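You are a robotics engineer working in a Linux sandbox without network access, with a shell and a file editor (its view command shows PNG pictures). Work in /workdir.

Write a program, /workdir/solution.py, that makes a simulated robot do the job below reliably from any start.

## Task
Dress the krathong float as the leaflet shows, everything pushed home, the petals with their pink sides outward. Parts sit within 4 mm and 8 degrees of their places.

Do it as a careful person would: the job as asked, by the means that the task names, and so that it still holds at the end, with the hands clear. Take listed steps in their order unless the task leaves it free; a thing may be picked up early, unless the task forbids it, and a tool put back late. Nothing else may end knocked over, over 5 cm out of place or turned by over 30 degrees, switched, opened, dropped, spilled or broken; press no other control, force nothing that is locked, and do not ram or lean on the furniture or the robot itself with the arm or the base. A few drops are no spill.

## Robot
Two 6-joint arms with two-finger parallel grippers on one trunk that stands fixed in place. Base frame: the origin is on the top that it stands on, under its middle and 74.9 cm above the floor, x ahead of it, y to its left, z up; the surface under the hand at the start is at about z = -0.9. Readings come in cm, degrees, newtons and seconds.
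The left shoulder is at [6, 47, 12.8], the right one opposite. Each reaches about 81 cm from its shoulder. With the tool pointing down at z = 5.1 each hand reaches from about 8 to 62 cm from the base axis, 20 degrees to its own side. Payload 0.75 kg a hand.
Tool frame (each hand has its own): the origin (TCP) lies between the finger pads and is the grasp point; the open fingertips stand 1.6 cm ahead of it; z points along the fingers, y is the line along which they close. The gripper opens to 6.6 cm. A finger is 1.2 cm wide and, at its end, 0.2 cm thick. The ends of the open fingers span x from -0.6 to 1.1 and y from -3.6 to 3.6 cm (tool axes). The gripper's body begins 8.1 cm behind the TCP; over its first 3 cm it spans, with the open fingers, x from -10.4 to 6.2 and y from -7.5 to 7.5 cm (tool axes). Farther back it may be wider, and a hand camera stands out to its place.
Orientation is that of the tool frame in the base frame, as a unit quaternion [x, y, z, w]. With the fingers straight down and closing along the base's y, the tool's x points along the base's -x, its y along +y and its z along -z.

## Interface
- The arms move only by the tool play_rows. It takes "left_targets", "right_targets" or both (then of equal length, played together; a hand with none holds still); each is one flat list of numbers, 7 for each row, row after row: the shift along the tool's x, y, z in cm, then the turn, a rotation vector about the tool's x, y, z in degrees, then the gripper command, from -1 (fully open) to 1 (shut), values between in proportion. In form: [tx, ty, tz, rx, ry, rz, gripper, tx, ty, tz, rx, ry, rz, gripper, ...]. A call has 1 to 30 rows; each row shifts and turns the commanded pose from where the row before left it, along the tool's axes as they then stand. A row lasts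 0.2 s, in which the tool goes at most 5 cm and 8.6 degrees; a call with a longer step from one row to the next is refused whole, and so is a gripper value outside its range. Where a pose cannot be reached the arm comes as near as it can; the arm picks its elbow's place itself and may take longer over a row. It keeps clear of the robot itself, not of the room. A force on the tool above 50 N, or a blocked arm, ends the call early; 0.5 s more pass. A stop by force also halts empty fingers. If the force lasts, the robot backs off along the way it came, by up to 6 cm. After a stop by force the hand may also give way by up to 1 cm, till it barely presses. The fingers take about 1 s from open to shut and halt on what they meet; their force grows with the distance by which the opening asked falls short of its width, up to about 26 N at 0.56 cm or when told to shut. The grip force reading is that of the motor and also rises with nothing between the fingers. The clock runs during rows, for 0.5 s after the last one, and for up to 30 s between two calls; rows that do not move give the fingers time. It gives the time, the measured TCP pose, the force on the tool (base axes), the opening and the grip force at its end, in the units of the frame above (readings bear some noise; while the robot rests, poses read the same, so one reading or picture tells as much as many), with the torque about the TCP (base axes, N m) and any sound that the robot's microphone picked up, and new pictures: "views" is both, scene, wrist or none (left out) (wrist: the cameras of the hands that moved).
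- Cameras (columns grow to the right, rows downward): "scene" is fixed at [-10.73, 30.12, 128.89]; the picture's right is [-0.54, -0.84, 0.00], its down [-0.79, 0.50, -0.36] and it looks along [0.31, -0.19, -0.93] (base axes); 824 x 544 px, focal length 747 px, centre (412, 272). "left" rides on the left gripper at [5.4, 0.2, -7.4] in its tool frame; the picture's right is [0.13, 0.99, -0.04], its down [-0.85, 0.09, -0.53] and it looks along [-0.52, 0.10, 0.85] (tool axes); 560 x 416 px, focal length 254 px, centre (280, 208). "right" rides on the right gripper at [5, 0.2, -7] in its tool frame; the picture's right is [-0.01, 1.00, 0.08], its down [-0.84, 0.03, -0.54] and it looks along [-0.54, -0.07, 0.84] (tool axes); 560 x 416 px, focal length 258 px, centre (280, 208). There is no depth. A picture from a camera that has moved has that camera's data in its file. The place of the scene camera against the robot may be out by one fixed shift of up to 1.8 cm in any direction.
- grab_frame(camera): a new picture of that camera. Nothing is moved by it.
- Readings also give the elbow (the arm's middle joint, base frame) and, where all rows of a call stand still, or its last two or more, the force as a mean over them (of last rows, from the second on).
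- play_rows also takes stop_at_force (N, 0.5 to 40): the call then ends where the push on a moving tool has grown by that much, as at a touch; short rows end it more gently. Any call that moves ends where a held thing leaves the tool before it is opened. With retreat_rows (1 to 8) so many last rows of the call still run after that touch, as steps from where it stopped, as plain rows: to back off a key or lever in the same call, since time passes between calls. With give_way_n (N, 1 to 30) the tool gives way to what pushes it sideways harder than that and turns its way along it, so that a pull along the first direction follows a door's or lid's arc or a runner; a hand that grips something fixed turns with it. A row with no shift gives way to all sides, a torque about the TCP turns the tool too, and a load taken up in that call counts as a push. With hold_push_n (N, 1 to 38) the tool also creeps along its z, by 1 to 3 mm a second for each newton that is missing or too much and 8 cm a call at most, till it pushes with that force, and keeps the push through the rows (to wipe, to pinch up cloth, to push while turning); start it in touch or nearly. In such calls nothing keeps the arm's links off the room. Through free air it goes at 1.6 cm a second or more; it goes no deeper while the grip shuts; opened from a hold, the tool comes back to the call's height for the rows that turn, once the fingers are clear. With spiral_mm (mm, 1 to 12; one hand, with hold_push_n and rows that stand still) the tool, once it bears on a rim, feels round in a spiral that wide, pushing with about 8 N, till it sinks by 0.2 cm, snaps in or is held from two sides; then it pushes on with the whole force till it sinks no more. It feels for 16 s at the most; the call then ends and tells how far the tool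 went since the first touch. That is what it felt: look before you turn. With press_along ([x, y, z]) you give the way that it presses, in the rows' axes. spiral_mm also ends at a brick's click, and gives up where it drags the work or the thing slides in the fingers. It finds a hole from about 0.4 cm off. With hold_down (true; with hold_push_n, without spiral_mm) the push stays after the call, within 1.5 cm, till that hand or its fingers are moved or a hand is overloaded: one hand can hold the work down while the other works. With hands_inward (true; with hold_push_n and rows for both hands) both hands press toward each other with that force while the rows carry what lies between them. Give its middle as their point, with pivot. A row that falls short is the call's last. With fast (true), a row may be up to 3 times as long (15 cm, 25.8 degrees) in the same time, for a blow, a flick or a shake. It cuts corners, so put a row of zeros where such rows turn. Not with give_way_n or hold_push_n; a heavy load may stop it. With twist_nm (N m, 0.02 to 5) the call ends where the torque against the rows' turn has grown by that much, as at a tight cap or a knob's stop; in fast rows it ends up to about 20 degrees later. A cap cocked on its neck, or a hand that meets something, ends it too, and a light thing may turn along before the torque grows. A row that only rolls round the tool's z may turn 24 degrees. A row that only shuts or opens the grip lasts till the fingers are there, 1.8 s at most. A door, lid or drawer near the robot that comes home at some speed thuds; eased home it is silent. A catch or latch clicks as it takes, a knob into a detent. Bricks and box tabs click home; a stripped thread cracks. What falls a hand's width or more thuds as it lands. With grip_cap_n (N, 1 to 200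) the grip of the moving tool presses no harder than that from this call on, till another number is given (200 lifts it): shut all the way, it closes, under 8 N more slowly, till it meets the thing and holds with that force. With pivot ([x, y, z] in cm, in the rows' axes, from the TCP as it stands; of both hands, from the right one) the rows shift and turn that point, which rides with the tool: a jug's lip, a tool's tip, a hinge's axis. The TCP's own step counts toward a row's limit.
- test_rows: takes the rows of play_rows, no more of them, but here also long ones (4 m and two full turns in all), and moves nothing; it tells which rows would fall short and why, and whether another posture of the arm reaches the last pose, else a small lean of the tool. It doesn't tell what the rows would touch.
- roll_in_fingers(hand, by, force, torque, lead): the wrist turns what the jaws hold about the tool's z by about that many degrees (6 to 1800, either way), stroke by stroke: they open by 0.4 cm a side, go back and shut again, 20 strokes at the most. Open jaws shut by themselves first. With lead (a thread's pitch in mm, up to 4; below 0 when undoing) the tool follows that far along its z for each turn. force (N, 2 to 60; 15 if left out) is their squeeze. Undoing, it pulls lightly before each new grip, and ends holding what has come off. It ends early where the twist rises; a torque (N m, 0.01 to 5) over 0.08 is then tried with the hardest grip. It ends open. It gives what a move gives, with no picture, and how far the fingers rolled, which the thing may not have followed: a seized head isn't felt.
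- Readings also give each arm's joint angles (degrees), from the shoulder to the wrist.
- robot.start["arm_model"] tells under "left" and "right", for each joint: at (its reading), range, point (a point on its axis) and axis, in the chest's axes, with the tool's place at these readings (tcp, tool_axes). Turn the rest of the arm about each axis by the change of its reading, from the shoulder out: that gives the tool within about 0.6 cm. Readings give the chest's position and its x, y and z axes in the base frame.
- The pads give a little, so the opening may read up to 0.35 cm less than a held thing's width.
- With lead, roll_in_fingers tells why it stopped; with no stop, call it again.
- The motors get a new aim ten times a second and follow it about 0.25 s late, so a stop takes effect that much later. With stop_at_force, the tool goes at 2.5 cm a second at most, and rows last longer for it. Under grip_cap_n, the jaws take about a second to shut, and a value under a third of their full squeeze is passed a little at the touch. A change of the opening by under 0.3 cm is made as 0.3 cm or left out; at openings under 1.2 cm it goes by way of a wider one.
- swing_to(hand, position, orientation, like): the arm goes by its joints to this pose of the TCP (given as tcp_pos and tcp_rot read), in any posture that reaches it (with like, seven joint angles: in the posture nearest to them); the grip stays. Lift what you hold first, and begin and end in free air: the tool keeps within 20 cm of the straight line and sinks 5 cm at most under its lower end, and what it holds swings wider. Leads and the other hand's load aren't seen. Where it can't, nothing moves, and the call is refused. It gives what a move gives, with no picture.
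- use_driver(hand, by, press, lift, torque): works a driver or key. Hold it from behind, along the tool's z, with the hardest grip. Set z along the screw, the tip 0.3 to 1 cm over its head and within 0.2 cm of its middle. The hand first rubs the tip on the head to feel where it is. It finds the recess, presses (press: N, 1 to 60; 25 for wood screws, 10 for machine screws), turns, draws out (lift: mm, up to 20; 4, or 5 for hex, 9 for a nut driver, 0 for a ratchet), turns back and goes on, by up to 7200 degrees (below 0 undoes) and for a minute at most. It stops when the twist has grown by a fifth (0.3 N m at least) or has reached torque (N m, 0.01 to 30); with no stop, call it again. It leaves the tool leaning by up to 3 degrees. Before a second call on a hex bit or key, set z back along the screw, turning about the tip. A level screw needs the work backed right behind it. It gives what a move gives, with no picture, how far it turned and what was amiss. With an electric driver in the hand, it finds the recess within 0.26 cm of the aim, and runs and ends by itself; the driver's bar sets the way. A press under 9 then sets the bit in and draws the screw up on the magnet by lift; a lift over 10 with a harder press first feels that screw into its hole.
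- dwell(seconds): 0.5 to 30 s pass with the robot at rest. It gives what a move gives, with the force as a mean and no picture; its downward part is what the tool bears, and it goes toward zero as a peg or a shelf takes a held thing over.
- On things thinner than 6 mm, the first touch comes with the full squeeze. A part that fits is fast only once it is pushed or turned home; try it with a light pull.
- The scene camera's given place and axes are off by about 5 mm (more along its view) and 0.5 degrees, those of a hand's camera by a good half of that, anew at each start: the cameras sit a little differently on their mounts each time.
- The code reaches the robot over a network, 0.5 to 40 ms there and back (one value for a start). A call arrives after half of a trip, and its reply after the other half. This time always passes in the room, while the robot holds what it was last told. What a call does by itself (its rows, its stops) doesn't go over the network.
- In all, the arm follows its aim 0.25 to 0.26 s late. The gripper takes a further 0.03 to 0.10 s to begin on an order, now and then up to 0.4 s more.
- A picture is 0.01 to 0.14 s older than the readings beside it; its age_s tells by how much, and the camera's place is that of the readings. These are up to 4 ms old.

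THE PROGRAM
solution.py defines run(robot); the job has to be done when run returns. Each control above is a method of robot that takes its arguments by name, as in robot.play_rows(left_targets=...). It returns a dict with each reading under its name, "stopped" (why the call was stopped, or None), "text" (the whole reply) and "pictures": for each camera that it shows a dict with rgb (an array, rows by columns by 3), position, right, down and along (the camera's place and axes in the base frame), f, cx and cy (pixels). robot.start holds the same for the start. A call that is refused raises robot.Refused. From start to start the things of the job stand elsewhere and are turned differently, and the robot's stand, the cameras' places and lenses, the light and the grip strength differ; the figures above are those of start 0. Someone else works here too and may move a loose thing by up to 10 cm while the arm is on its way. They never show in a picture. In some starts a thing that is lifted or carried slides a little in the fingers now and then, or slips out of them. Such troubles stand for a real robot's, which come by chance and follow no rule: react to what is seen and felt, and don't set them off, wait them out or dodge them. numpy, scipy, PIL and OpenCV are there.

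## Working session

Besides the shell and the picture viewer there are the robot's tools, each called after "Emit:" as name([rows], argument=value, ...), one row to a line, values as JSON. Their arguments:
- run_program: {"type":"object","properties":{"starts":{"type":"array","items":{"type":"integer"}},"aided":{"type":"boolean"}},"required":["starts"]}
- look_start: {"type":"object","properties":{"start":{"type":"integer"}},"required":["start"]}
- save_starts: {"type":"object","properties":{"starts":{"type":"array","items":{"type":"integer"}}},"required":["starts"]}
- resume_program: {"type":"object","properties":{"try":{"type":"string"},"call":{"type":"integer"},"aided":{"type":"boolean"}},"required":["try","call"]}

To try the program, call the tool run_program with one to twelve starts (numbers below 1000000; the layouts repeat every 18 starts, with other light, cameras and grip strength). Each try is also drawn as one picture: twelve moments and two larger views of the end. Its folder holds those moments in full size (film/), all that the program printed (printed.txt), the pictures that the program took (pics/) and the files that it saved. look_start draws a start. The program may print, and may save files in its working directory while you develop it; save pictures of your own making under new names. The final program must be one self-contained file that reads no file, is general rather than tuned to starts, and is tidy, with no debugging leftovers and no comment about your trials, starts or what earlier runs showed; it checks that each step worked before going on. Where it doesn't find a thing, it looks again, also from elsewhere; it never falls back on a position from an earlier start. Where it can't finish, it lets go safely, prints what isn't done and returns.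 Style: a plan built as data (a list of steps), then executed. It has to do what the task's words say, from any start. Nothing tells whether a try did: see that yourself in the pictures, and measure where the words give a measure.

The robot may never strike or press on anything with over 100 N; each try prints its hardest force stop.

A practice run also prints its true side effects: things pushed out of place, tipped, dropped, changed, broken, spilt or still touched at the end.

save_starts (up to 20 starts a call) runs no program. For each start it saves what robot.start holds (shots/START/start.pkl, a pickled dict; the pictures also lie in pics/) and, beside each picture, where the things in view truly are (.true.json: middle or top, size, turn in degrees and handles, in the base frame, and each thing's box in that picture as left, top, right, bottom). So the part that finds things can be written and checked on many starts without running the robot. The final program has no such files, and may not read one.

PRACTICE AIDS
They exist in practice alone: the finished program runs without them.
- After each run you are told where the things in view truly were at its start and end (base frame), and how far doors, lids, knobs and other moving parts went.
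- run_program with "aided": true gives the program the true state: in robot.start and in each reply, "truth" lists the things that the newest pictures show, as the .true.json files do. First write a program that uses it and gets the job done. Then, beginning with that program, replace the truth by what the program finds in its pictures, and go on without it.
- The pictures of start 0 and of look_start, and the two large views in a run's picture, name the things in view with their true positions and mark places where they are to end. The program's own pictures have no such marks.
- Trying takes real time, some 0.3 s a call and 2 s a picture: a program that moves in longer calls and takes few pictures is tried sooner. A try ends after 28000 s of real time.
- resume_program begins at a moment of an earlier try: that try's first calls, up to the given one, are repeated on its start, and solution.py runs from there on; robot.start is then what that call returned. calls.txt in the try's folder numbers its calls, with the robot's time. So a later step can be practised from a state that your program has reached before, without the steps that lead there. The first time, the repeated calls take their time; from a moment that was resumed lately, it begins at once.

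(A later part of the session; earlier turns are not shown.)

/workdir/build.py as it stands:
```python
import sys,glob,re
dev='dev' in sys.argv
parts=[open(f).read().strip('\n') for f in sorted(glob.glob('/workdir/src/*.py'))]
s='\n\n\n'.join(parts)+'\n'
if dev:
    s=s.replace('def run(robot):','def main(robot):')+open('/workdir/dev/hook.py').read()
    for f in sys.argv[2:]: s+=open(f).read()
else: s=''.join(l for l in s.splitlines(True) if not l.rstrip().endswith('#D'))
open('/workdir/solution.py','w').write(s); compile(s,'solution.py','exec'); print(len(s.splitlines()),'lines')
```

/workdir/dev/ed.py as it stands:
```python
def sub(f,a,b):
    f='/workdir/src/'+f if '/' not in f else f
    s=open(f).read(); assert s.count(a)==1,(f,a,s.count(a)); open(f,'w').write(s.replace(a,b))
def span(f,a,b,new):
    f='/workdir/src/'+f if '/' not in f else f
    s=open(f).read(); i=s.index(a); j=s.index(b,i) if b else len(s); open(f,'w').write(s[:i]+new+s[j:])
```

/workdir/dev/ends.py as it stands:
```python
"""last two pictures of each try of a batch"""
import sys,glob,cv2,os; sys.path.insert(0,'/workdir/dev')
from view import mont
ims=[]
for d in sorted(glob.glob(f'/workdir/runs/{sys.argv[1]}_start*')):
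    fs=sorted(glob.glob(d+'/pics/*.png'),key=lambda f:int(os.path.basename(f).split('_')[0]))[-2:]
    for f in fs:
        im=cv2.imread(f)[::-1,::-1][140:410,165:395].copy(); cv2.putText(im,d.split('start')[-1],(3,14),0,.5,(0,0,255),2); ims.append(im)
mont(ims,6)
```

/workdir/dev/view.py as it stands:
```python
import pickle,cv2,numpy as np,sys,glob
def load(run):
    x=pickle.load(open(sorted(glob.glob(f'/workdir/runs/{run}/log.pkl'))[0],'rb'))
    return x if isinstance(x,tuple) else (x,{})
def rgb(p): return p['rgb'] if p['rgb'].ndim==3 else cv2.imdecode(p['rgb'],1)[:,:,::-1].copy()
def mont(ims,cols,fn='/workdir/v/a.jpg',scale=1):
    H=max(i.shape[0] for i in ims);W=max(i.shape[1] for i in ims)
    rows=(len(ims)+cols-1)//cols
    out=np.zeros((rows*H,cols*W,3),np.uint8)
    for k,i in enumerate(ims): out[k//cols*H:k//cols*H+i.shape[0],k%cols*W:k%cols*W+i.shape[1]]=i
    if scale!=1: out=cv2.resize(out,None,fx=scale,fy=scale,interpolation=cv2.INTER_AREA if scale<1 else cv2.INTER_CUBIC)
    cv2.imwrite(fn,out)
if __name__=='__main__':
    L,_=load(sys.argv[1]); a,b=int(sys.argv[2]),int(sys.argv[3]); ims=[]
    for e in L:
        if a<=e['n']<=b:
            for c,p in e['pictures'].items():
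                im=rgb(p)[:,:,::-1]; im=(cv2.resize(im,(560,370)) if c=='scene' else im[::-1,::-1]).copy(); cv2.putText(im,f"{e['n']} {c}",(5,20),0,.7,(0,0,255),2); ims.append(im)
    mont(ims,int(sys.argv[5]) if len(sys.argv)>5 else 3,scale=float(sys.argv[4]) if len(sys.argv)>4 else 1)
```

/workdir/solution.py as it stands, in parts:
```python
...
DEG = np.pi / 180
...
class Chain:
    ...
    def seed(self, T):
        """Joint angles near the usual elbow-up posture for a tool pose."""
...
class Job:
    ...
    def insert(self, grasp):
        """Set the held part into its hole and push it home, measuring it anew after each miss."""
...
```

```bash
cd /workdir && sed -n 135,280p src/20_arm.py; awk '$1>=440 && $1<=510' runs/045_start3070/trace.txt | grep -v "seated\|^ \|^Refused" | cut -c1-150 | head -70
```

```text
                orientation=Rotation.from_matrix(T[:3, :3]).as_quat().tolist()))
        except self.robot.Refused:
            self.aim = self.q

    def play(self, aims, still=0, views="none", **options):
        """Lead the motors' aim through these joint angles, one row each."""
        before = self.q
        aims = [self.aim, *aims]
        way = np.sign(aims[-1] - aims[max(len(aims) - 3, 0)])
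        aims = aims[1:] + aims[-1:] * still
        for first in range(0, len(aims), 30):
            rows = []
            for q in aims[first:first + 30]:
                step = inv(self.model.forward(self.aim)) @ self.model.forward(q)
                rows += [*step[:3, 3], *(rotvec(step[:3, :3]) / DEG), self.grip]
                self.aim = q
            targets = {self.hand + "_targets": [float(v) for v in rows]}
            reply = self.robot.play_rows(views=views, **targets, **options)
            self.note(reply)
            if reply["stopped"] or "out of reach" in reply["text"]:
                self.resume()
                raise Trouble("the %s hand was stopped" % self.hand)
        if self.push < 2.5:
            lag, band = self.q - self.aim, self.band(self.q)
            sliding = (self.q - before) * way > 0.1 * DEG
            self.sag = np.where(sliding, lag + way * band, np.clip(self.sag, lag - band, lag + band))
        return reply

    def load(self, q):
        """How far the arm is stretched out, 1 being usual."""
        wrist = self.chain.frames(q)[1][4]
        return (np.hypot(*(wrist - self.chain.shoulder)[:2]) + 10) / 52

    def band(self, q):
        """How far friction lets each joint trail its aim, either way."""
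        return np.array([0.1, self.load(q), 0.2, 0.1, 0.08, 0.1]) * DEG

    def follow(self, path, pace=2.5, **options):
        """Go through joint angles, aiming past them by what weight and friction hold back."""
        aims, last = [self.aim], self.q
        side = np.clip((self.aim - self.q + self.sag) / self.band(self.q), -1, 1)
        for q in path:
            side = np.clip(side + (q - last) / (0.2 * DEG), -1, 1)
            self.sag[1] *= self.load(q) / self.load(last)
            goal, begin = q - self.sag + side * self.band(q), aims[-1]
            length, angle = gap(self.model.forward(begin), self.model.forward(goal))
            count = int(max(length / pace, angle / (6.5 * DEG), np.abs(goal - begin).max() / (7 * DEG))) + 1
            aims += [begin + (goal - begin) * (i + 1) / count for i in range(count)]
            last = q
        if path:
            self.play(aims[1:], **options)

    def go(self, goal, pace=1.2, **options):
        """Move the tool along a straight line."""
        path = self.chain.line(self.q, goal)
        if path is None:
            raise Trouble("the %s hand can't go there" % self.hand)
        self.follow(path, pace, **options)

    def fingers(self, width, force=200):
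        """Set the opening; at 0 the fingers shut with the given force."""
        grip = float(np.clip(1 - 2 * width / self.OPEN, -1, 1))
        if grip != self.grip:
            self.grip = grip
            self.play([], still=3, grip_cap_n=force)

    def feels(self, kind):
        """Whether the shut fingers stand as far apart as a part of this kind is thick."""
        return 0.4 * kind.thickness < self.width < 1.3 * kind.thickness + 0.2

    def offset(self, goal, point):
        """Where a tool point is against where it would be with the tool at the goal."""
        return apply(self.tool, point) - apply(goal, point)

    def creep(self, goal, point, rise, gain=0.8):
        """One small step up or down that steers a tool point toward the goal's plumb line."""
        T, J = self.chain.jacobian(self.q, point)
        turn = rotvec(goal[:3, :3] @ T[:3, :3].T)
        turn *= gain * max(0.0, 1 - 0.7 * DEG / (np.linalg.norm(turn) + 1e-9))
        self.play([self.aim + damped_step(J, np.r_[-gain * self.offset(goal, point)[:2], rise, turn], 6, 1)])
        trace("creep", rise, self.offset(goal, point), self.force, self.width)  #D

    def lower(self, goal, point, height=0.0):
        """Come down in even steps till a tool point is so high above its goal, or something is in the way."""
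        for _ in range(8 + int(2 * self.offset(goal, point)[2])):
            left = self.offset(goal, point)[2] - height
            if left < 0.15 or self.push > 4:
                return
            self.creep(goal, point, -left / np.ceil(left / 0.65))

    def line_up(self, goal, point):
        """Bring a tool point to just above its goal, coming down afresh where it lands beside the plumb line."""
        for within in (0.07, 0.08, 0.1, np.inf):
            self.lower(goal, point, 0.35)
            if np.hypot(*self.offset(goal, point)[:2]) < within:
                return
            self.go(raised(goal, 3.5))
            self.go(raised(goal, 2.0))

    def press(self, goal, point, depth, force):
        """Lower a tool point so deep under its goal, or till it meets that force; tells how deep it is then."""
        for _ in range(16):
            if -self.offset(goal, point)[2] > depth or self.push > force:
                break
            self.creep(goal, point, -np.clip((force - self.push) / 8, 0.15, 0.35))
        return -self.offset(goal, point)[2]

    def rock_in(self, goal, point, depth, force):
        """Press a tool point about so deep; where the part wedges, rock it about that point till it slides on."""
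        for angle in (4, -4, 6, -6, 8, -8):
            if self.press(goal, point, depth, force) > depth - 0.3:
                return
            self.creep(goal @ pose(point, rot([0, angle * DEG, 0])) @ pose(-point), point, 0)
            trace("ROCK", angle, rotvec(goal[:3, :3].T @ self.tool[:3, :3]) / DEG)  #D

    def ease(self, point):
        """Take the push off, so that the arm won't spring when the fingers open."""
        for _ in range(6):
            if self.push > 0:
                self.creep(self.tool, point, 0.1 + self.push / 15)

    def lift_off(self, point):
        """Take a tool point off a surface by shoulder and elbow alone; the wrist would start first and drag it."""
        start, J = self.chain.jacobian(self.q, point)
        levers = J[2] * [0, 1, 1, 0, 0, 0]
        for _ in range(8):
            if self.offset(start, point)[2] < 0.12:
                self.play([self.aim + 0.45 * levers / (levers @ levers)])
                trace("lift", self.offset(start, point), self.force)  #D

    def draw(self, point, height):
        """Pull a tool point straight up."""
        start = self.tool
        for _ in range(16):
            if self.offset(start, point)[2] > height:
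                return
            self.creep(start, point, 0.65)


def damped_step(J, miss, lever, damping):
    """The joint step that best makes up a miss of place and turn, turns counting with the lever."""
    weight = np.array([1, 1, 1, lever, lever, lever])
    A = J * weight[:, None]
    return np.linalg.solve(A.T @ A + damping ** 2 * np.eye(6), A.T @ (miss * weight))
442 742 hover [ 0.04  0.13 -0.03] [0.26 0.69] 0.76
442 742 register [14  7  0 15] [ 0.05 -0.07 -0.05  0.02 -0.01 -0.02] 0.35
442 742 shift [-0.05  0.  ]
443 743 creep -0.58 [0.02 0.01 2.01] [1.  0.7 3.6] 0.76
444 744 creep -0.55 [0.03 0.09 1.49] [1.3 1.1 2.4] 0.76
445 745 creep -0.57 [-0.04 -0.11  0.74] [2.5 2.1 3.4] 0.76
446 745 creep -0.39 [-0.01 -0.02  0.43] [2.7 2.6 2.5] 0.76
447 746 creep -0.35 [0.06 0.07 0.29] [1.2 0.9 3.1] 0.76
448 747 creep -0.35 [-0.09 -0.03 -0.19] [1.4 1.5 3.1] 0.76
449 748 creep -0.35 [-0.06  0.03 -0.37] [2.4 2.4 6.1] 0.76
450 748 creep -0.15 [-0.06  0.04 -0.37] [0.4 0.4 5.4] 0.76
451 749 creep -0.24 [-0.06  0.16 -0.39] [-3.2 -0.6  9. ] 0.76
452 750 entered [-0.28 -0.85  0.26] [  8.76   0.55 159.  ]
453 751 creep -0.35 [-0.02  0.2  -0.4 ] [ 1.5  2.8 13.8] 0.76
454 752 creep 0 [-0.01  0.34 -0.4 ] [ 6.2  7.3 18.9] 0.76
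454 752 ROCK 4 [ 0.77  1.92 -0.75]
455 752 creep 0 [ 0.08 -0.59 -0.45] [-7.3 -7.2  9.9] 0.76
455 752 ROCK -4 [-0.68 -1.24 -0.05]
456 753 creep -0.2 [ 0.04 -0.32 -0.42] [-2.2 -4.2 20.9] 0.76
457 754 creep 0 [-0.03  0.79 -0.46] [ 7.2  9.8 17.6] 0.76
457 754 ROCK 6 [ 0.61  3.53 -0.67]
458 754 creep 0 [ 0.03 -0.08 -0.45] [-5.2 -3.8 11.2] 0.76
458 754 ROCK -6 [-0.1  -1.92 -0.44]
459 755 creep -0.15 [-0.01  0.02 -0.51] [ 8.5  8.8 19.2] 0.76
460 756 creep 0 [ 0.04  0.31 -0.52] [ 7.   9.4 17.6] 0.76
460 756 ROCK 8 [ 0.23  4.69 -1.03]
460 756 TROUBLE Traceback (most recent call last):
460 756 STEP wake
462 757 STEP inspect_float
469 780 locate [33.22 -5.64  3.87] 0.0 11.84 0.66
469 780 STEP choose_stations
469 780 stage marigold 0.0 []
469 780 stage petal 21.17 [('r', None, 7, 6.9, 34), ('l', None, 4, 7.5, 19), ('l', None, 2, 7.5, 27), ('l', None, 1, 7.5, 46), ('l', None, 5, 7.5, 19)
469 780 stage candle 1.56 [('r', None, 0, 8.6, 30)]
469 780 stage incense 4.94 [('r', None, 14, 11.8, 25), ('r', None, 15, 11.8, 25), ('r', None, 16, 11.8, 25)]
469 780 STEP gauge
474 802 gauge petal [ 2.94 -0.01  5.77] [-0.7  -0.38 -0.06] [ 4.1  -5.84 -2.69] [0.55 0.67] 0.76 1
474 802 STEP insert
479 815 hover [-0.02  0.03 -0.01] [0.56 0.68] 0.76
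479 815 register [14  7  0 15] [-0.09 -0.34  0.18  0.02  0.01  0.04] 0.28
479 815 shift [-0.05  0.  ]
480 816 creep -0.61 [ 0.08 -0.04  2.12] [2.  2.4 2.3] 0.76
481 816 creep -0.59 [ 0.08 -0.04  1.7 ] [1.5 1.  3.5] 0.76
482 817 creep -0.45 [0.03 0.02 1.23] [1.2 0.6 4. ] 0.76
483 818 creep -0.44 [-0.01  0.04  0.75] [1.5 1.5 3. ] 0.76
484 818 creep -0.4 [0.   0.02 0.19] [1.8 1.2 2.8] 0.76
485 819 creep -0.35 [-0.02  0.03 -0.09] [0.9 0.  3.4] 0.76
486 820 creep -0.35 [ 0.07  0.04 -0.3 ] [2.1 2.  4. ] 0.76
487 821 creep -0.35 [ 0.02 -0.04 -0.77] [3.  2.7 4.1] 0.76
488 822 entered [ 0.02 -0.07 -0.1 ] [  0.57   0.61 157.  ]
489 822 creep -0.35 [-0.04 -0.04 -1.12] [2.5 1.6 3.5] 0.76
490 823 creep -0.35 [-0.03 -0.05 -1.47] [1.4 1.3 2.6] 0.76
491 824 creep -0.35 [-0.03 -0.04 -1.86] [1.4 0.6 3.4] 0.76
492 825 creep -0.35 [-0.03 -0.   -1.89] [ 0.7 -0.1  9.8] 0.76
492 825 SUNK petal 7 0 1.89
493 825 creep 0.49 [-0.01  0.01  0.  ] [-0.1 -1.   6.7] 0.76
494 826 creep 0.28 [-0.07 -0.08  0.07] [-7.  -7.3 -2. ] 0.76
494 826 STEP release
497 830 register [ 0 16 15] [-1.03 -0.04  0.23 -0.01  0.01 -0.5 ] 0.15
497 830 part petal 7 [ 0.06 -0.    0.34] [-2.61 -0.02  0.14] [0.56 0.35]
497 830 STEP pick
500 837 part petal None [0.12 0.24 0.03] [ 0.57 -0.06 -1.17] [0.57 0.23]
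502 840 creep -0.58 [ 0.03 -0.01  0.59] [ 0.1 -1.4  4.7] 2.71
503 840 creep -0.59 [0.02 0.06 0.07] [ 0.9 -1.1  4.5] 2.71
504 842 grip 0.82
505 843 creep 0.65 [-0.16  0.13  0.01] [-1.3 -0.2 -3.7] 0.82
506 844 creep 0.65 [-0.28  0.2   0.2 ] [-1.6 -0.4 -4.8] 0.82
507 844 creep 0.65 [-0.15  0.23  0.45] [-0.5 -0.1 -6.2] 0.8
508 845 creep 0.65 [-0.05  0.13  0.97] [-0.1 -1.1 -5.8] 0.82
509 846 creep 0.65 [0.02 0.14 1.64] [ 0.6  0.4 -6. ] 0.8
```

```bash
cd /workdir && python - <<'EOF'
import sys; sys.path.insert(0,'/workdir/dev')
from ed import *
sub('src/20_arm.py','''        turn *= gain * max(0.0, 1 - 0.7 * DEG / (np.linalg.norm(turn) + 1e-9))
''','''        angle = np.linalg.norm(turn) + 1e-9
        turn *= np.clip(gain * (angle - 0.7 * DEG), 0, 7.8 * DEG) / angle
''')
EOF
python build.py; diff solution.py old/clean044.py; cp -r src old/src046; cp solution.py old/clean046.py
echo "long lines:"; awk 'length>120' solution.py; echo "leftovers:"; grep -nE "trace\(|keep\(|expose\(|open\(|pickle|imwrite|imread|truth|#D|TODO|np\.(load|save)" solution.py; echo "imports/prints:"; grep -nE "^(import|from) |print\(" solution.py; python -m pyflakes solution.py 2>&1 | head -5; sed -n 1,12p solution.py
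python - <<'EOF'
import glob,os,random
used={int(''.join(c for c in d.split('start')[-1] if c.isdigit()) or 0) for d in glob.glob('/workdir/runs/*start*')}|{int(os.path.basename(d)) for d in glob.glob('/workdir/shots/*')}
random.seed(46); out=[]
while len(out)<12:
    n=random.randrange(10000,1000000)
    if n not in used and all(n%18!=m%18 for m in out): out.append(n)
print(out,[n%18 for n in out])
EOF
```

```text
1892 lines
582,583c582
<         angle = np.linalg.norm(turn) + 1e-9
<         turn *= np.clip(gain * (angle - 0.7 * DEG), 0, 7.8 * DEG) / angle
---
>         turn *= gain * max(0.0, 1 - 0.7 * DEG / (np.linalg.norm(turn) + 1e-9))
long lines:
leftovers:
imports/prints:
5:import copy
6:import heapq
7:import itertools
8:from dataclasses import dataclass
9:from functools import lru_cache
11:import cv2
12:import numpy as np
13:from scipy.optimize import least_squares
14:from scipy.spatial import ConvexHull
15:from scipy.spatial.distance import cdist
16:from scipy.spatial.transform import Rotation
1881:            print("The krathong is dressed.")
1890:            print("Could not %s: %s." % (step.action.replace("_", " "), trouble))
1892:    print("Not done, since %s. The float lacks: %s." % (troubles[-1][1], ", ".join(lacking) or "nothing"))
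python3.13: No module named pyflakes
"""Dress a krathong float: marigolds, petals, candle and incense, in the leaflet's order.

Lengths are in cm and angles in radians unless a name says otherwise.
"""
import copy
import heapq
import itertools
from dataclasses import dataclass
from functools import lru_cache

import cv2
import numpy as np
[941416, 90093, 51902, 627212, 625411, 911551, 940702, 675349, 169349, 574161, 82292, 831198] [16, 3, 8, 2, 1, 13, 4, 7, 5, 15, 14, 12]
```

Emit:
run_program(starts=[941416,90093,51902,627212,625411,911551,940702,675349,169349,574161,82292,831198])

```text
start 941416: the program ran to its end; ended at 3357 s after 2557 calls; force stops 0; side effects: none; picture: runs/046_start941416/film.png
truly, at the start (base frame, cm): banana trunk float middle [40.6, -1.5, 1.9], turned -98.0 degrees; marigold middle [24.8, -18.8, 3.2], turned -109.0 degrees; marigold middle [24.2, -26.1, 3.2], turned 22.0 degrees; marigold middle [23.6, -33.4, 3.2], turned -153.0 degrees; marigold middle [31.3, -22.8, 3.2], turned -82.0 degrees; marigold middle [30.7, -30.6, 3.2], turned 134.0 degrees; folded leaf petal middle [27.5, 36.4, 5.5], turned -94.0 degrees; folded leaf petal middle [26.7, 25.6, 5.5], turned -94.0 degrees; folded leaf petal middle [34.9, 35.8, 5.5], turned -94.0 degrees; folded leaf petal middle [34.1, 25.1, 5.5], turned -94.0 degrees; folded leaf petal middle [42.3, 35.3, 5.5], turned -94.0 degrees; folded leaf petal middle [41.5, 24.6, 5.5], turned -94.0 degrees; folded leaf petal middle [49.7, 34.8, 5.5], turned -94.0 degrees; folded leaf petal middle [48.9, 24.0, 5.5], turned -94.0 degrees; incense stick middle [46.4, -19.9, 8.8], turned -95.0 degrees; incense stick middle [44.8, -35.9, 8.8], turned -95.0 degrees
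truly, at the end (base frame, cm): banana trunk float middle [40.4, -1.6, 1.9], turned -98.0 degrees; marigold middle [42.6, 3.0, 4.5], turned -15.0 degrees; marigold middle [35.9, -3.9, 4.5], turned -13.0 degrees; marigold middle [45.4, -2.3, 4.5], turned 154.0 degrees; marigold middle [41.2, -6.6, 4.5], turned -37.0 degrees; marigold middle [36.8, 2.0, 4.5], turned 175.0 degrees; folded leaf petal middle [46.9, 3.3, 6.9], turned 127.0 degrees; folded leaf petal middle [39.1, -10.2, 6.9], turned -10.0 degrees; folded leaf petal middle [33.9, -6.4, 6.9], turned -53.0 degrees; folded leaf petal middle [31.7, -0.3, 6.9], turned -98.0 degrees; folded leaf petal middle [45.3, -8.1, 6.9], turned 37.0 degrees; folded leaf petal middle [35.6, 4.9, 6.9], turned -143.0 degrees; folded leaf petal middle [41.7, 7.1, 6.9], turned 171.0 degrees; folded leaf petal middle [49.1, -2.8, 6.9], turned 82.0 degrees; yellow candle middle [40.4, -1.6, 7.1], turned 130.0 degrees; incense stick middle [45.4, -20.4, 8.8], turned -94.0 degrees
The krathong is dressed.

start 90093: the program ran to its end; ended at 1664 s after 1128 calls; force stops 0; side effects: none; picture: runs/046_start90093/film.png
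truly, at the start (base frame, cm): banana trunk float middle [38.6, -3.0, 1.0], turned -74.0 degrees; marigold middle [27.9, -23.8, 2.2], turned 112.0 degrees; marigold middle [28.5, -31.0, 2.2], turned 39.0 degrees; marigold middle [29.2, -38.2, 2.2], turned 9.0 degrees; marigold middle [34.9, -26.5, 2.2], turned 85.0 degrees; marigold middle [35.6, -34.2, 2.2], turned 71.0 degrees; folded leaf petal middle [20.7, 32.0, 4.5], turned -89.0 degrees; folded leaf petal middle [20.9, 21.5, 4.5], turned -89.0 degrees; folded leaf petal middle [28.0, 32.1, 4.5], turned -89.0 degrees; folded leaf petal middle [28.2, 21.6, 4.5], turned -89.0 degrees; folded leaf petal middle [35.3, 32.3, 4.5], turned -89.0 degrees; folded leaf petal middle [35.5, 21.7, 4.5], turned -89.0 degrees; folded leaf petal middle [42.6, 32.4, 4.5], turned -89.0 degrees; folded leaf petal middle [42.7, 21.8, 4.5], turned -89.0 degrees; yellow candle middle [42.4, -29.7, 4.7], turned -80.0 degrees; incense stick middle [48.7, -21.3, 7.7], turned -85.0 degrees
truly, at the end (base frame, cm): banana trunk float middle [38.6, -3.5, 1.0], turned -75.0 degrees; marigold middle [34.0, -1.8, 3.5], turned 162.0 degrees; marigold middle [35.5, -7.4, 3.5], turned 119.0 degrees; marigold middle [41.4, -7.7, 3.5], turned 36.0 degrees; marigold middle [38.9, 1.5, 3.5], turned 146.0 degrees; marigold middle [43.4, -2.2, 3.5], turned 138.0 degrees; folded leaf petal middle [42.6, 3.5, 5.8], turned 150.0 degrees; folded leaf petal middle [40.8, -11.8, 5.8], turned 15.0 degrees; folded leaf petal middle [31.6, 0.5, 5.8], turned -120.0 degrees; folded leaf petal middle [34.7, -10.5, 5.8], turned -30.0 degrees; folded leaf petal middle [46.9, -1.3, 5.8], turned 106.0 degrees; folded leaf petal middle [45.7, -7.5, 5.8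], turned 60.0 degrees; folded leaf petal middle [36.4, 4.8, 5.8], turned -165.0 degrees; folded leaf petal middle [30.4, -5.7, 5.8], turned -75.0 degrees; yellow candle middle [38.6, -3.5, 6.0], turned -31.0 degrees; incense stick middle [37.9, -5.9, 9.1], turned -47.0 degrees
The krathong is dressed.

start 51902: the program ran to its end; ended at 1598 s after 1095 calls; force stops 0; side effects: none; picture: runs/046_start51902/film.png
truly, at the start (base frame, cm): banana trunk float middle [38.8, -2.1, 1.8], turned -90.0 degrees; marigold middle [29.9, -25.3, 2.9], turned 177.0 degrees; marigold middle [31.4, -32.1, 2.9], turned 151.0 degrees; marigold middle [32.9, -38.9, 2.9], turned -46.0 degrees; marigold middle [36.9, -27.0, 2.9], turned -119.0 degrees; marigold middle [38.5, -34.3, 2.9], turned -56.0 degrees; folded leaf petal middle [18.5, 28.3, 5.2], turned -76.0 degrees; folded leaf petal middle [21.0, 18.4, 5.2], turned -76.0 degrees; folded leaf petal middle [25.4, 30.0, 5.2], turned -76.0 degrees; folded leaf petal middle [27.9, 20.1, 5.2], turned -76.0 degrees; folded leaf petal middle [32.3, 31.7, 5.2], turned -76.0 degrees; folded leaf petal middle [34.8, 21.8, 5.2], turned -76.0 degrees; folded leaf petal middle [39.2, 33.4, 5.2], turned -76.0 degrees; folded leaf petal middle [41.6, 23.5, 5.2], turned -76.0 degrees; yellow candle middle [44.6, -29.2, 5.4], turned 165.0 degrees; incense stick middle [49.5, -20.3, 8.3], turned -78.0 degrees
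truly, at the end (base frame, cm): banana trunk float middle [38.2, -1.8, 1.8], turned -91.0 degrees; marigold middle [39.8, 2.8, 4.2], turned 150.0 degrees; marigold middle [43.0, -1.9, 4.2], turned 137.0 degrees; marigold middle [34.3, 1.1, 4.2], turned -64.0 degrees; marigold middle [34.3, -4.6, 4.2], turned -55.0 degrees; marigold middle [39.6, -6.4, 4.2], turned -70.0 degrees; folded leaf petal middle [32.8, 3.8, 6.5], turned -136.0 degrees; folded leaf petal middle [38.1, -10.1, 6.5], turned -1.0 degrees; folded leaf petal middle [46.5, -1.9, 6.5], turned 89.0 degrees; folded leaf petal middle [43.6, -7.4, 6.5], turned 44.0 degrees; folded leaf petal middle [32.6, -7.2, 6.5], turned -44.0 degrees; folded leaf petal middle [29.9, -1.7, 6.5], turned -91.0 degrees; folded leaf petal middle [38.3, 6.5, 6.5], turned 179.0 degrees; folded leaf petal middle [43.8, 3.6, 6.5], turned 134.0 degrees; yellow candle middle [38.2, -1.8, 6.7], turned -166.0 degrees; incense stick middle [37.2, -3.6, 9.6], turned -61.0 degrees
The krathong is dressed.

start 627212: the program ran to its end; ended at 1710 s after 1157 calls; force stops 0; side effects: none; picture: runs/046_start627212/film.png
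truly, at the start (base frame, cm): banana trunk float middle [34.3, -2.2, 1.4], turned -93.0 degrees; marigold middle [22.1, -21.1, 2.5], turned -130.0 degrees; marigold middle [22.6, -28.2, 2.5], turned 128.0 degrees; marigold middle [23.1, -35.3, 2.5], turned 32.0 degrees; marigold middle [28.9, -23.9, 2.5], turned -105.0 degrees; marigold middle [29.5, -31.5, 2.5], turned 114.0 degrees; folded leaf petal middle [16.9, 32.4, 4.8], turned -85.0 degrees; folded leaf petal middle [17.9, 22.1, 4.8], turned -85.0 degrees; folded leaf petal middle [24.1, 33.1, 4.8], turned -85.0 degrees; folded leaf petal middle [25.0, 22.7, 4.8], turned -85.0 degrees; folded leaf petal middle [31.2, 33.7, 4.8], turned -85.0 degrees; folded leaf petal middle [32.2, 23.3, 4.8], turned -85.0 degrees; folded leaf petal middle [38.4, 34.3, 4.8], turned -85.0 degrees; folded leaf petal middle [39.3, 24.0, 4.8], turned -85.0 degrees; yellow candle middle [36.3, -27.2, 5.0], turned -89.0 degrees; incense stick middle [42.5, -19.0, 8.0], turned -86.0 degrees
truly, at the end (base frame, cm): banana trunk float middle [34.2, -2.1, 1.4], turned -93.0 degrees; marigold middle [30.4, 1.0, 3.9], turned 175.0 degrees; marigold middle [39.1, -2.4, 3.9], turned 133.0 degrees; marigold middle [35.4, -6.9, 3.9], turned 11.0 degrees; marigold middle [35.9, 2.4, 3.9], turned -52.0 degrees; marigold middle [30.0, -4.8, 3.9], turned -158.0 degrees; folded leaf petal middle [34.7, 6.3, 6.2], turned 177.0 degrees; folded leaf petal middle [25.7, -1.7, 6.2], turned -93.0 degrees; folded leaf petal middle [40.1, 3.1, 6.2], turned 130.0 degrees; folded leaf petal middle [33.7, -10.5, 6.2], turned -4.0 degrees; folded leaf petal middle [39.4, -8.1, 6.2], turned 42.0 degrees; folded leaf petal middle [28.3, -7.3, 6.2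], turned -49.0 degrees; folded leaf petal middle [42.6, -2.6, 6.2], turned 87.0 degrees; folded leaf petal middle [29.0, 3.8, 6.2], turned -138.0 degrees; yellow candle middle [34.2, -2.1, 6.3], turned -43.0 degrees; incense stick middle [32.8, -3.7, 9.3], turned -65.0 degrees
The krathong is dressed.

start 625411: the program ran to its end; ended at 1552 s after 1073 calls; force stops 0; side effects: none; picture: runs/046_start625411/film.png
truly, at the start (base frame, cm): banana trunk float middle [37.0, 0.0, 1.6], turned -85.0 degrees; marigold middle [25.4, -18.5, 2.7], turned -32.0 degrees; marigold middle [25.5, -25.4, 2.7], turned 52.0 degrees; marigold middle [25.5, -32.3, 2.7], turned -103.0 degrees; marigold middle [31.9, -21.6, 2.7], turned -51.0 degrees; marigold middle [32.0, -29.0, 2.7], turned -31.0 degrees; folded leaf petal middle [22.0, 36.0, 5.0], turned -88.0 degrees; folded leaf petal middle [22.4, 25.8, 5.0], turned -88.0 degrees; folded leaf petal middle [29.0, 36.3, 5.0], turned -88.0 degrees; folded leaf petal middle [29.5, 26.1, 5.0], turned -88.0 degrees; folded leaf petal middle [36.0, 36.6, 5.0], turned -88.0 degrees; folded leaf petal middle [36.5, 26.4, 5.0], turned -88.0 degrees; folded leaf petal middle [43.0, 36.9, 5.0], turned -87.0 degrees; folded leaf petal middle [43.5, 26.7, 5.0], turned -88.0 degrees; yellow candle middle [38.8, -25.2, 5.1], turned 127.0 degrees; incense stick middle [45.5, -17.8, 8.1], turned -89.0 degrees
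truly, at the end (base frame, cm): banana trunk float middle [37.0, -0.4, 1.6], turned -84.0 degrees; marigold middle [33.4, -3.5, 4.0], turned -72.0 degrees; marigold middle [32.8, 2.1, 4.0], turned 2.0 degrees; marigold middle [38.0, 4.3, 4.0], turned -121.0 degrees; marigold middle [41.7, 0.1, 4.0], turned -1.0 degrees; marigold middle [38.9, -4.7, 4.0], turned -53.0 degrees; folded leaf petal middle [45.2, 0.4, 6.3], turned 96.0 degrees; folded leaf petal middle [28.7, -1.2, 6.3], turned -84.0 degrees; folded leaf petal middle [32.1, -6.3, 6.3], turned -39.0 degrees; folded leaf petal middle [37.7, -8.7, 6.3], turned 5.0 degrees; folded leaf petal middle [36.2, 7.9, 6.3], turned -175.0 degrees; folded leaf petal middle [31.1, 4.5, 6.3], turned -129.0 degrees; folded leaf petal middle [41.9, 5.5, 6.3], turned 140.0 degrees; folded leaf petal middle [42.9, -5.2, 6.3], turned 50.0 degrees; yellow candle middle [37.0, -0.4, 6.4], turned 173.0 degrees; incense stick middle [35.9, -2.5, 9.4], turned -64.0 degrees
The krathong is dressed.

start 911551: the program ran to its end; ended at 1643 s after 1093 calls; force stops 0; side effects: none; picture: runs/046_start911551/film.png
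truly, at the start (base frame, cm): banana trunk float middle [39.8, -2.3, 1.3], turned -88.0 degrees; marigold middle [28.2, -23.3, 2.5], turned -176.0 degrees; marigold middle [28.7, -30.3, 2.5], turned 28.0 degrees; marigold middle [29.2, -37.3, 2.5], turned -177.0 degrees; marigold middle [34.9, -26.1, 2.5], turned 103.0 degrees; marigold middle [35.5, -33.5, 2.5], turned 131.0 degrees; folded leaf petal middle [21.7, 33.2, 4.7], turned -89.0 degrees; folded leaf petal middle [22.0, 22.9, 4.7], turned -89.0 degrees; folded leaf petal middle [28.8, 33.3, 4.7], turned -89.0 degrees; folded leaf petal middle [29.1, 23.1, 4.7], turned -89.0 degrees; folded leaf petal middle [35.9, 33.5, 4.7], turned -89.0 degrees; folded leaf petal middle [36.2, 23.2, 4.7], turned -89.0 degrees; folded leaf petal middle [43.3, 23.4, 4.7], turned -89.0 degrees; yellow candle middle [42.2, -29.3, 4.9], turned -155.0 degrees; incense stick middle [48.8, -21.2, 7.9], turned -86.0 degrees; incense stick middle [49.1, -28.7, 7.9], turned -86.0 degrees
truly, at the end (base frame, cm): banana trunk float middle [39.7, -2.3, 1.3], turned -88.0 degrees; marigold middle [35.8, -5.3, 3.8], turned 151.0 degrees; marigold middle [41.0, 2.3, 3.8], turned 6.0 degrees; marigold middle [44.5, -2.2, 3.8], turned -179.0 degrees; marigold middle [35.7, 0.4, 3.8], turned 143.0 degrees; marigold middle [41.3, -6.9, 3.8], turned 114.0 degrees; folded leaf petal middle [45.0, 3.3, 6.1], turned 137.0 degrees; folded leaf petal middle [39.9, -10.7, 6.1], turned 2.0 degrees; folded leaf petal middle [48.1, -2.1, 6.1], turned 92.0 degrees; folded leaf petal middle [45.3, -7.6, 6.1], turned 47.0 degrees; folded leaf petal middle [34.1, 3.0, 6.1], turned -133.0 degrees; folded leaf petal middle [31.3, -2.6, 6.1],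 turned -89.0 degrees; folded leaf petal middle [39.4, 6.1, 6.1], turned -178.0 degrees; folded leaf petal middle [34.3, -8.0, 6.1], turned -43.0 degrees; yellow candle middle [39.7, -2.3, 6.2], turned -65.0 degrees; incense stick middle [38.6, -4.0, 9.2], turned -65.0 degrees
The krathong is dressed.

start 940702: the program ran to its end; ended at 1806 s after 1232 calls; force stops 0; side effects: none; picture: runs/046_start940702/film.png
truly, at the start (base frame, cm): banana trunk float middle [38.8, -3.1, 1.2], turned -86.0 degrees; marigold middle [28.0, -24.7, 2.4], turned -99.0 degrees; marigold middle [28.6, -31.9, 2.4], turned 160.0 degrees; marigold middle [29.3, -39.1, 2.4], turned -95.0 degrees; marigold middle [35.0, -27.5, 2.4], turned -160.0 degrees; marigold middle [35.7, -35.1, 2.4], turned 58.0 degrees; folded leaf petal middle [23.0, 32.0, 4.7], turned -86.0 degrees; folded leaf petal middle [23.7, 21.5, 4.7], turned -86.0 degrees; folded leaf petal middle [30.3, 32.4, 4.7], turned -86.0 degrees; folded leaf petal middle [30.9, 21.9, 4.7], turned -86.0 degrees; folded leaf petal middle [37.5, 32.9, 4.7], turned -86.0 degrees; folded leaf petal middle [38.2, 22.4, 4.7], turned -86.0 degrees; folded leaf petal middle [44.8, 33.4, 4.7], turned -86.0 degrees; folded leaf petal middle [45.5, 22.9, 4.7], turned -86.0 degrees; incense stick middle [49.0, -22.4, 7.9], turned -85.0 degrees; incense stick middle [49.5, -29.8, 7.9], turned -85.0 degrees
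truly, at the end (base frame, cm): banana trunk float middle [38.6, -3.0, 1.2], turned -84.0 degrees; marigold middle [40.6, -7.5, 3.7], turned -54.0 degrees; marigold middle [39.7, 1.8, 3.7], turned -138.0 degrees; marigold middle [43.5, -2.5, 3.7], turned -22.0 degrees; marigold middle [34.3, -0.5, 3.7], turned -117.0 degrees; marigold middle [34.9, -6.2, 3.7], turned 54.0 degrees; folded leaf petal middle [43.6, 3.2, 6.1], turned 141.0 degrees; folded leaf petal middle [33.6, -9.1, 6.1], turned -40.0 degrees; folded leaf petal middle [32.4, 2.1, 6.1], turned -128.0 degrees; folded leaf petal middle [39.4, -11.6, 6.1], turned 3.0 degrees; folded leaf petal middle [47.2, -2.1, 6.1], turned 95.0 degrees; folded leaf petal middle [30.0, -3.8, 6.1], turned -84.0 degrees; folded leaf petal middle [37.7, 5.6, 6.1], turned -174.0 degrees; folded leaf petal middle [44.7, -8.0, 6.0], turned 49.0 degrees; yellow candle middle [38.6, -3.0, 6.2], turned -136.0 degrees; incense stick middle [37.5, -5.1, 9.3], turned -62.0 degrees
The krathong is dressed.

start 675349: the program ran to its end; ended at 2190 s after 1529 calls; force stops 0; side effects: none; picture: runs/046_start675349/film.png
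truly, at the start (base frame, cm): banana trunk float middle [36.4, -2.1, 1.6], turned -90.0 degrees; marigold middle [24.2, -22.3, 2.8], turned 28.0 degrees; marigold middle [24.5, -29.6, 2.8], turned -129.0 degrees; marigold middle [24.8, -36.8, 2.8], turned 86.0 degrees; marigold middle [31.1, -25.4, 2.8], turned -118.0 degrees; marigold middle [31.5, -33.1, 2.8], turned -150.0 degrees; folded leaf petal middle [19.0, 25.4, 5.2], turned -97.0 degrees; folded leaf petal middle [27.5, 35.2, 5.2], turned -97.0 degrees; folded leaf petal middle [26.3, 24.5, 5.2], turned -97.0 degrees; folded leaf petal middle [34.9, 34.3, 5.2], turned -97.0 degrees; folded leaf petal middle [33.6, 23.7, 5.2], turned -97.0 degrees; folded leaf petal middle [42.2, 33.5, 5.2], turned -96.0 degrees; folded leaf petal middle [41.0, 22.8, 5.2], turned -97.0 degrees; yellow candle middle [38.6, -28.9, 5.3], turned 81.0 degrees; incense stick middle [45.3, -20.7, 8.5], turned -87.0 degrees; incense stick middle [46.1, -28.7, 8.5], turned -87.0 degrees
truly, at the end (base frame, cm): banana trunk float middle [37.6, -4.2, 1.6], turned -81.0 degrees; marigold middle [38.4, 0.8, 4.2], turned 81.0 degrees; marigold middle [42.6, -3.4, 4.2], turned -151.0 degrees; marigold middle [34.1, -7.8, 4.2], turned 64.0 degrees; marigold middle [39.9, -8.7, 4.2], turned -73.0 degrees; marigold middle [33.2, -1.9, 4.2], turned -87.0 degrees; folded leaf petal middle [42.4, 2.4, 6.5], turned 143.0 degrees; folded leaf petal middle [36.3, 4.3, 6.5], turned -171.0 degrees; folded leaf petal middle [29.1, -5.5, 6.5], turned -81.0 degrees; folded leaf petal middle [39.0, -12.7, 6.5], turned 9.0 degrees; folded leaf petal middle [46.2, -2.9, 6.5], turned 99.0 degrees; folded leaf petal middle [31.0, 0.6, 6.5],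 turned -126.0 degrees; folded leaf petal middle [32.9, -10.8, 6.5], turned -34.0 degrees; folded leaf petal middle [44.2, -8.9, 6.5], turned 54.0 degrees; yellow candle middle [37.6, -4.2, 6.7], turned 109.0 degrees; incense stick middle [36.9, -6.5, 9.8], turned -63.0 degrees
The krathong is dressed.

start 169349: the program ran to its end; ended at 1766 s after 1195 calls; force stops 0; side effects: none; picture: runs/046_start169349/film.png
truly, at the start (base frame, cm): banana trunk float middle [34.9, -4.7, 1.6], turned -96.0 degrees; marigold middle [21.2, -21.8, 2.8], turned -171.0 degrees; marigold middle [20.8, -29.1, 2.8], turned -25.0 degrees; marigold middle [20.5, -36.4, 2.8], turned -81.0 degrees; marigold middle [27.8, -25.5, 2.8], turned -95.0 degrees; marigold middle [27.4, -33.3, 2.8], turned -99.0 degrees; folded leaf petal middle [21.4, 34.6, 5.1], turned -94.0 degrees; folded leaf petal middle [20.7, 24.0, 5.1], turned -94.0 degrees; folded leaf petal middle [28.8, 34.1, 5.1], turned -94.0 degrees; folded leaf petal middle [28.1, 23.5, 5.1], turned -94.0 degrees; folded leaf petal middle [36.2, 33.7, 5.1], turned -94.0 degrees; folded leaf petal middle [35.5, 23.0, 5.1], turned -94.0 degrees; folded leaf petal middle [43.5, 33.2, 5.1], turned -94.0 degrees; folded leaf petal middle [42.8, 22.5, 5.1], turned -94.0 degrees; yellow candle middle [34.9, -29.8, 5.3], turned 103.0 degrees; incense stick middle [42.6, -22.5, 8.4], turned -93.0 degrees
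truly, at the end (base frame, cm): banana trunk float middle [34.9, -4.7, 1.6], turned -97.0 degrees; marigold middle [31.2, -1.3, 4.1], turned 127.0 degrees; marigold middle [30.5, -7.2, 4.1], turned -56.0 degrees; marigold middle [35.8, -9.7, 4.1], turned -129.0 degrees; marigold middle [37.0, -0.2, 4.1], turned -47.0 degrees; marigold middle [39.9, -5.4, 4.1], turned -8.0 degrees; folded leaf petal middle [41.3, 0.2, 6.5], turned 128.0 degrees; folded leaf petal middle [26.2, -3.7, 6.5], turned -97.0 degrees; folded leaf petal middle [39.9, -11.1, 6.5], turned 38.0 degrees; folded leaf petal middle [33.9, -13.4, 6.5], turned -9.0 degrees; folded leaf petal middle [30.0, 1.6, 6.5], turned -142.0 degrees; folded leaf petal middle [43.6, -5.8, 6.5], turned 83.0 degrees; folded leaf petal middle [36.0, 3.9, 6.5], turned 173.0 degrees; folded leaf petal middle [28.6, -9.7, 6.5], turned -53.0 degrees; yellow candle middle [34.9, -4.7, 6.7], turned 127.0 degrees; incense stick middle [33.8, -6.3, 9.8], turned -75.0 degrees
The krathong is dressed.

start 574161: the program ran to its end; ended at 1989 s after 1391 calls; force stops 0; side effects: none; picture: runs/046_start574161/film.png
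truly, at the start (base frame, cm): banana trunk float middle [39.9, -7.0, 1.1], turned -89.0 degrees; marigold middle [28.4, -27.0, 2.2], turned 102.0 degrees; marigold middle [29.3, -33.9, 2.2], turned 142.0 degrees; marigold middle [30.1, -40.8, 2.2], turned 110.0 degrees; marigold middle [35.3, -29.4, 2.2], turned -148.0 degrees; marigold middle [36.2, -36.8, 2.2], turned 158.0 degrees; folded leaf petal middle [19.2, 28.2, 4.5], turned -86.0 degrees; folded leaf petal middle [19.8, 17.9, 4.5], turned -86.0 degrees; folded leaf petal middle [26.2, 28.6, 4.5], turned -86.0 degrees; folded leaf petal middle [26.9, 18.4, 4.5], turned -86.0 degrees; folded leaf petal middle [33.3, 29.1, 4.5], turned -86.0 degrees; folded leaf petal middle [33.9, 18.9, 4.5], turned -86.0 degrees; folded leaf petal middle [40.3, 29.5, 4.5], turned -86.0 degrees; folded leaf petal middle [41.0, 19.3, 4.5], turned -87.0 degrees; yellow candle middle [42.7, -32.3, 4.7], turned -176.0 degrees; incense stick middle [48.5, -24.1, 7.6], turned -83.0 degrees
truly, at the end (base frame, cm): banana trunk float middle [40.0, -6.5, 1.1], turned -89.0 degrees; marigold middle [41.4, -1.9, 3.5], turned 30.0 degrees; marigold middle [41.5, -11.1, 3.5], turned 138.0 degrees; marigold middle [44.8, -6.5, 3.5], turned 100.0 degrees; marigold middle [36.0, -3.7, 3.5], turned -63.0 degrees; marigold middle [36.1, -9.3, 3.5], turned 88.0 degrees; folded leaf petal middle [39.9, 1.8, 5.8], turned -180.0 degrees; folded leaf petal middle [48.3, -6.4, 5.8], turned 90.0 degrees; folded leaf petal middle [40.1, -14.8, 5.8], turned 1.0 degrees; folded leaf petal middle [45.5, -12.0, 5.8], turned 45.0 degrees; folded leaf petal middle [34.5, -1.1, 5.8], turned -134.0 degrees; folded leaf petal middle [34.5, -12.0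, 5.8], turned -44.0 degrees; folded leaf petal middle [45.5, -1.0, 5.8], turned 135.0 degrees; folded leaf petal middle [31.7, -6.6, 5.8], turned -89.0 degrees; yellow candle middle [40.0, -6.5, 6.0], turned -144.0 degrees; incense stick middle [39.0, -8.1, 8.9], turned -66.0 degrees
The krathong is dressed.

start 82292: the program ran to its end; ended at 1646 s after 1118 calls; force stops 0; side effects: none; picture: runs/046_start82292/film.png
truly, at the start (base frame, cm): banana trunk float middle [34.7, 1.8, 1.7], turned -84.0 degrees; marigold middle [24.3, -19.4, 2.9], turned -131.0 degrees; marigold middle [24.9, -26.6, 2.9], turned 107.0 degrees; marigold middle [25.4, -33.7, 2.9], turned 40.0 degrees; marigold middle [31.3, -22.3, 2.9], turned -114.0 degrees; marigold middle [31.8, -29.9, 2.9], turned -110.0 degrees; folded leaf petal middle [17.1, 34.2, 5.2], turned -84.0 degrees; folded leaf petal middle [18.3, 23.7, 5.2], turned -84.0 degrees; folded leaf petal middle [24.3, 35.0, 5.2], turned -84.0 degrees; folded leaf petal middle [25.5, 24.5, 5.2], turned -84.0 degrees; folded leaf petal middle [31.6, 35.8, 5.2], turned -84.0 degrees; folded leaf petal middle [32.7, 25.4, 5.2], turned -84.0 degrees; folded leaf petal middle [38.8, 36.6, 5.2], turned -83.0 degrees; folded leaf petal middle [39.9, 26.2, 5.2], turned -84.0 degrees; yellow candle middle [38.7, -25.5, 5.4], turned 5.0 degrees; incense stick middle [45.0, -17.2, 8.4], turned -86.0 degrees
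truly, at the end (base frame, cm): banana trunk float middle [34.7, 1.8, 1.7], turned -84.0 degrees; marigold middle [35.7, 6.7, 4.2], turned -165.0 degrees; marigold middle [30.4, 4.3, 4.2], turned 145.0 degrees; marigold middle [39.7, 2.4, 4.2], turned 22.0 degrees; marigold middle [36.8, -2.7, 4.2], turned -61.0 degrees; marigold middle [31.0, -1.5, 4.2], turned -42.0 degrees; folded leaf petal middle [39.7, 8.0, 6.6], turned 141.0 degrees; folded leaf petal middle [28.6, 6.8, 6.6], turned -129.0 degrees; folded leaf petal middle [43.3, 2.7, 6.5], turned 96.0 degrees; folded leaf petal middle [35.7, -6.7, 6.6], turned 6.0 degrees; folded leaf petal middle [29.8, -4.3, 6.5], turned -39.0 degrees; folded leaf petal middle [26.2, 0.9, 6.6], turned -84.0 degrees; folded leaf petal middle [33.8, 10.4, 6.6], turned -174.0 degrees; folded leaf petal middle [40.9, -3.1, 6.6], turned 51.0 degrees; yellow candle middle [34.7, 1.9, 6.7], turned 33.0 degrees; incense stick middle [33.7, -0.4, 9.8], turned -61.0 degrees
The krathong is dressed.

start 831198: the program ran to its end; ended at 2009 s after 1363 calls; force stops 0; side effects: none; picture: runs/046_start831198/film.png
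truly, at the start (base frame, cm): banana trunk float middle [36.4, -3.2, 1.6], turned -89.0 degrees; marigold middle [22.8, -23.0, 2.8], turned 106.0 degrees; marigold middle [22.4, -30.3, 2.8], turned -26.0 degrees; marigold middle [29.4, -26.7, 2.8], turned 25.0 degrees; marigold middle [29.0, -34.4, 2.8], turned 21.0 degrees; folded leaf petal middle [24.2, 33.0, 5.1], turned -93.0 degrees; folded leaf petal middle [23.6, 22.4, 5.1], turned -93.0 degrees; folded leaf petal middle [31.5, 32.6, 5.1], turned -93.0 degrees; folded leaf petal middle [30.9, 22.0, 5.1], turned -93.0 degrees; folded leaf petal middle [38.9, 32.2, 5.1], turned -93.0 degrees; folded leaf petal middle [38.2, 21.6, 5.1], turned -93.0 degrees; folded leaf petal middle [46.2, 31.7, 5.1], turned -93.0 degrees; folded leaf petal middle [45.6, 21.1, 5.1], turned -94.0 degrees; yellow candle middle [36.4, -30.9, 5.3], turned -13.0 degrees; incense stick middle [43.8, -23.3, 8.4], turned -93.0 degrees; incense stick middle [43.9, -31.4, 8.4], turned -93.0 degrees
truly, at the end (base frame, cm): banana trunk float middle [34.7, -2.0, 1.6], turned -87.0 degrees; marigold middle [30.5, 0.8, 4.1], turned 62.0 degrees; marigold middle [30.7, -5.1, 4.1], turned -68.0 degrees; marigold middle [39.7, -1.7, 4.1], turned -146.0 degrees; marigold middle [36.0, 2.9, 4.1], turned 76.0 degrees; marigold middle [36.4, -6.6, 4.1], turned 87.0 degrees; folded leaf petal middle [40.1, 4.0, 6.5], turned 138.0 degrees; folded leaf petal middle [35.1, -10.6, 6.5], turned 3.0 degrees; folded leaf petal middle [34.3, 6.6, 6.5], turned -177.0 degrees; folded leaf petal middle [40.6, -7.4, 6.5], turned 48.0 degrees; folded leaf petal middle [28.7, 3.4, 6.5], turned -132.0 degrees; folded leaf petal middle [29.2, -7.9, 6.5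], turned -42.0 degrees; folded leaf petal middle [43.3, -1.6, 6.5], turned 93.0 degrees; folded leaf petal middle [26.0, -2.3, 6.5], turned -87.0 degrees; yellow candle middle [34.7, -1.9, 6.7], turned 17.0 degrees; incense stick middle [33.4, -4.2, 9.7], turned -64.0 degrees
The krathong is dressed.
```

```bash
cd /workdir; python dev/ends.py 046; ls runs/046_start941416 ; ls runs/046_start941416/pics | grep png | sort -n | tail -150 | tr '\n' ' ' | sed 's/.png//g; s/_right/r/g; s/_left/l/g'; tail -3 runs/046_start941416/calls.txt
```

```text
calls.txt
film
film.png
pics
printed.txt
solution.py
1350r 1352r 1376r 1377l 1382r 1384r 1419r 1420l 1426l 1428l 1432r 1433l 1438r 1440r 1468r 1469l 1474r 1476r 1511r 1512l 1517r 1519r 1554r 1555l 1560r 1562r 1589r 1590l 1595r 1597r 1629r 1630l 1635r 1637r 1680r 1681l 1686r 1688r 1719r 1720l 1725r 1727r 1773r 1774l 1779l 1781l 1786r 1787l 1792r 1794r 1821r 1822l 1827r 1829r 1850r 1851l 1856r 1858r 1898r 1899l 1904r 1906r 1935r 1936l 1941r 1943r 1966r 1967l 1972r 1974r 1996r 1997l 2002r 2004r 2040r 2041l 2046r 2048r 2071r 2072l 2078l 2080l 2084r 2085l 2091r 2093r 2126r 2127l 2132r 2134r 2164r 2165l 2170r 2172r 2194r 2195l 2200r 2202r 2240r 2241l 2246r 2248r 2275r 2276l 2281r 2283r 2306r 2307l 2312r 2314r 2336r 2337l 2342r 2345r 2387r 2388l 2394l 2396l 2400r 2401l 2406r 2408r 2432r 2433l 2438r 2440r 2465r 2466l 2471r 2473r 2497r 2498l 2503r 2505r 2528r 2529l 2534r 2536r 2559r 2560l 2565r 2567r 2594r 2595l 2600r 2603r 2615r 2625r 2629r 2631r 2555 3349.4 s play_rows
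2556 3350.3 s play_rows
2557 3356.6 s play_rows
```

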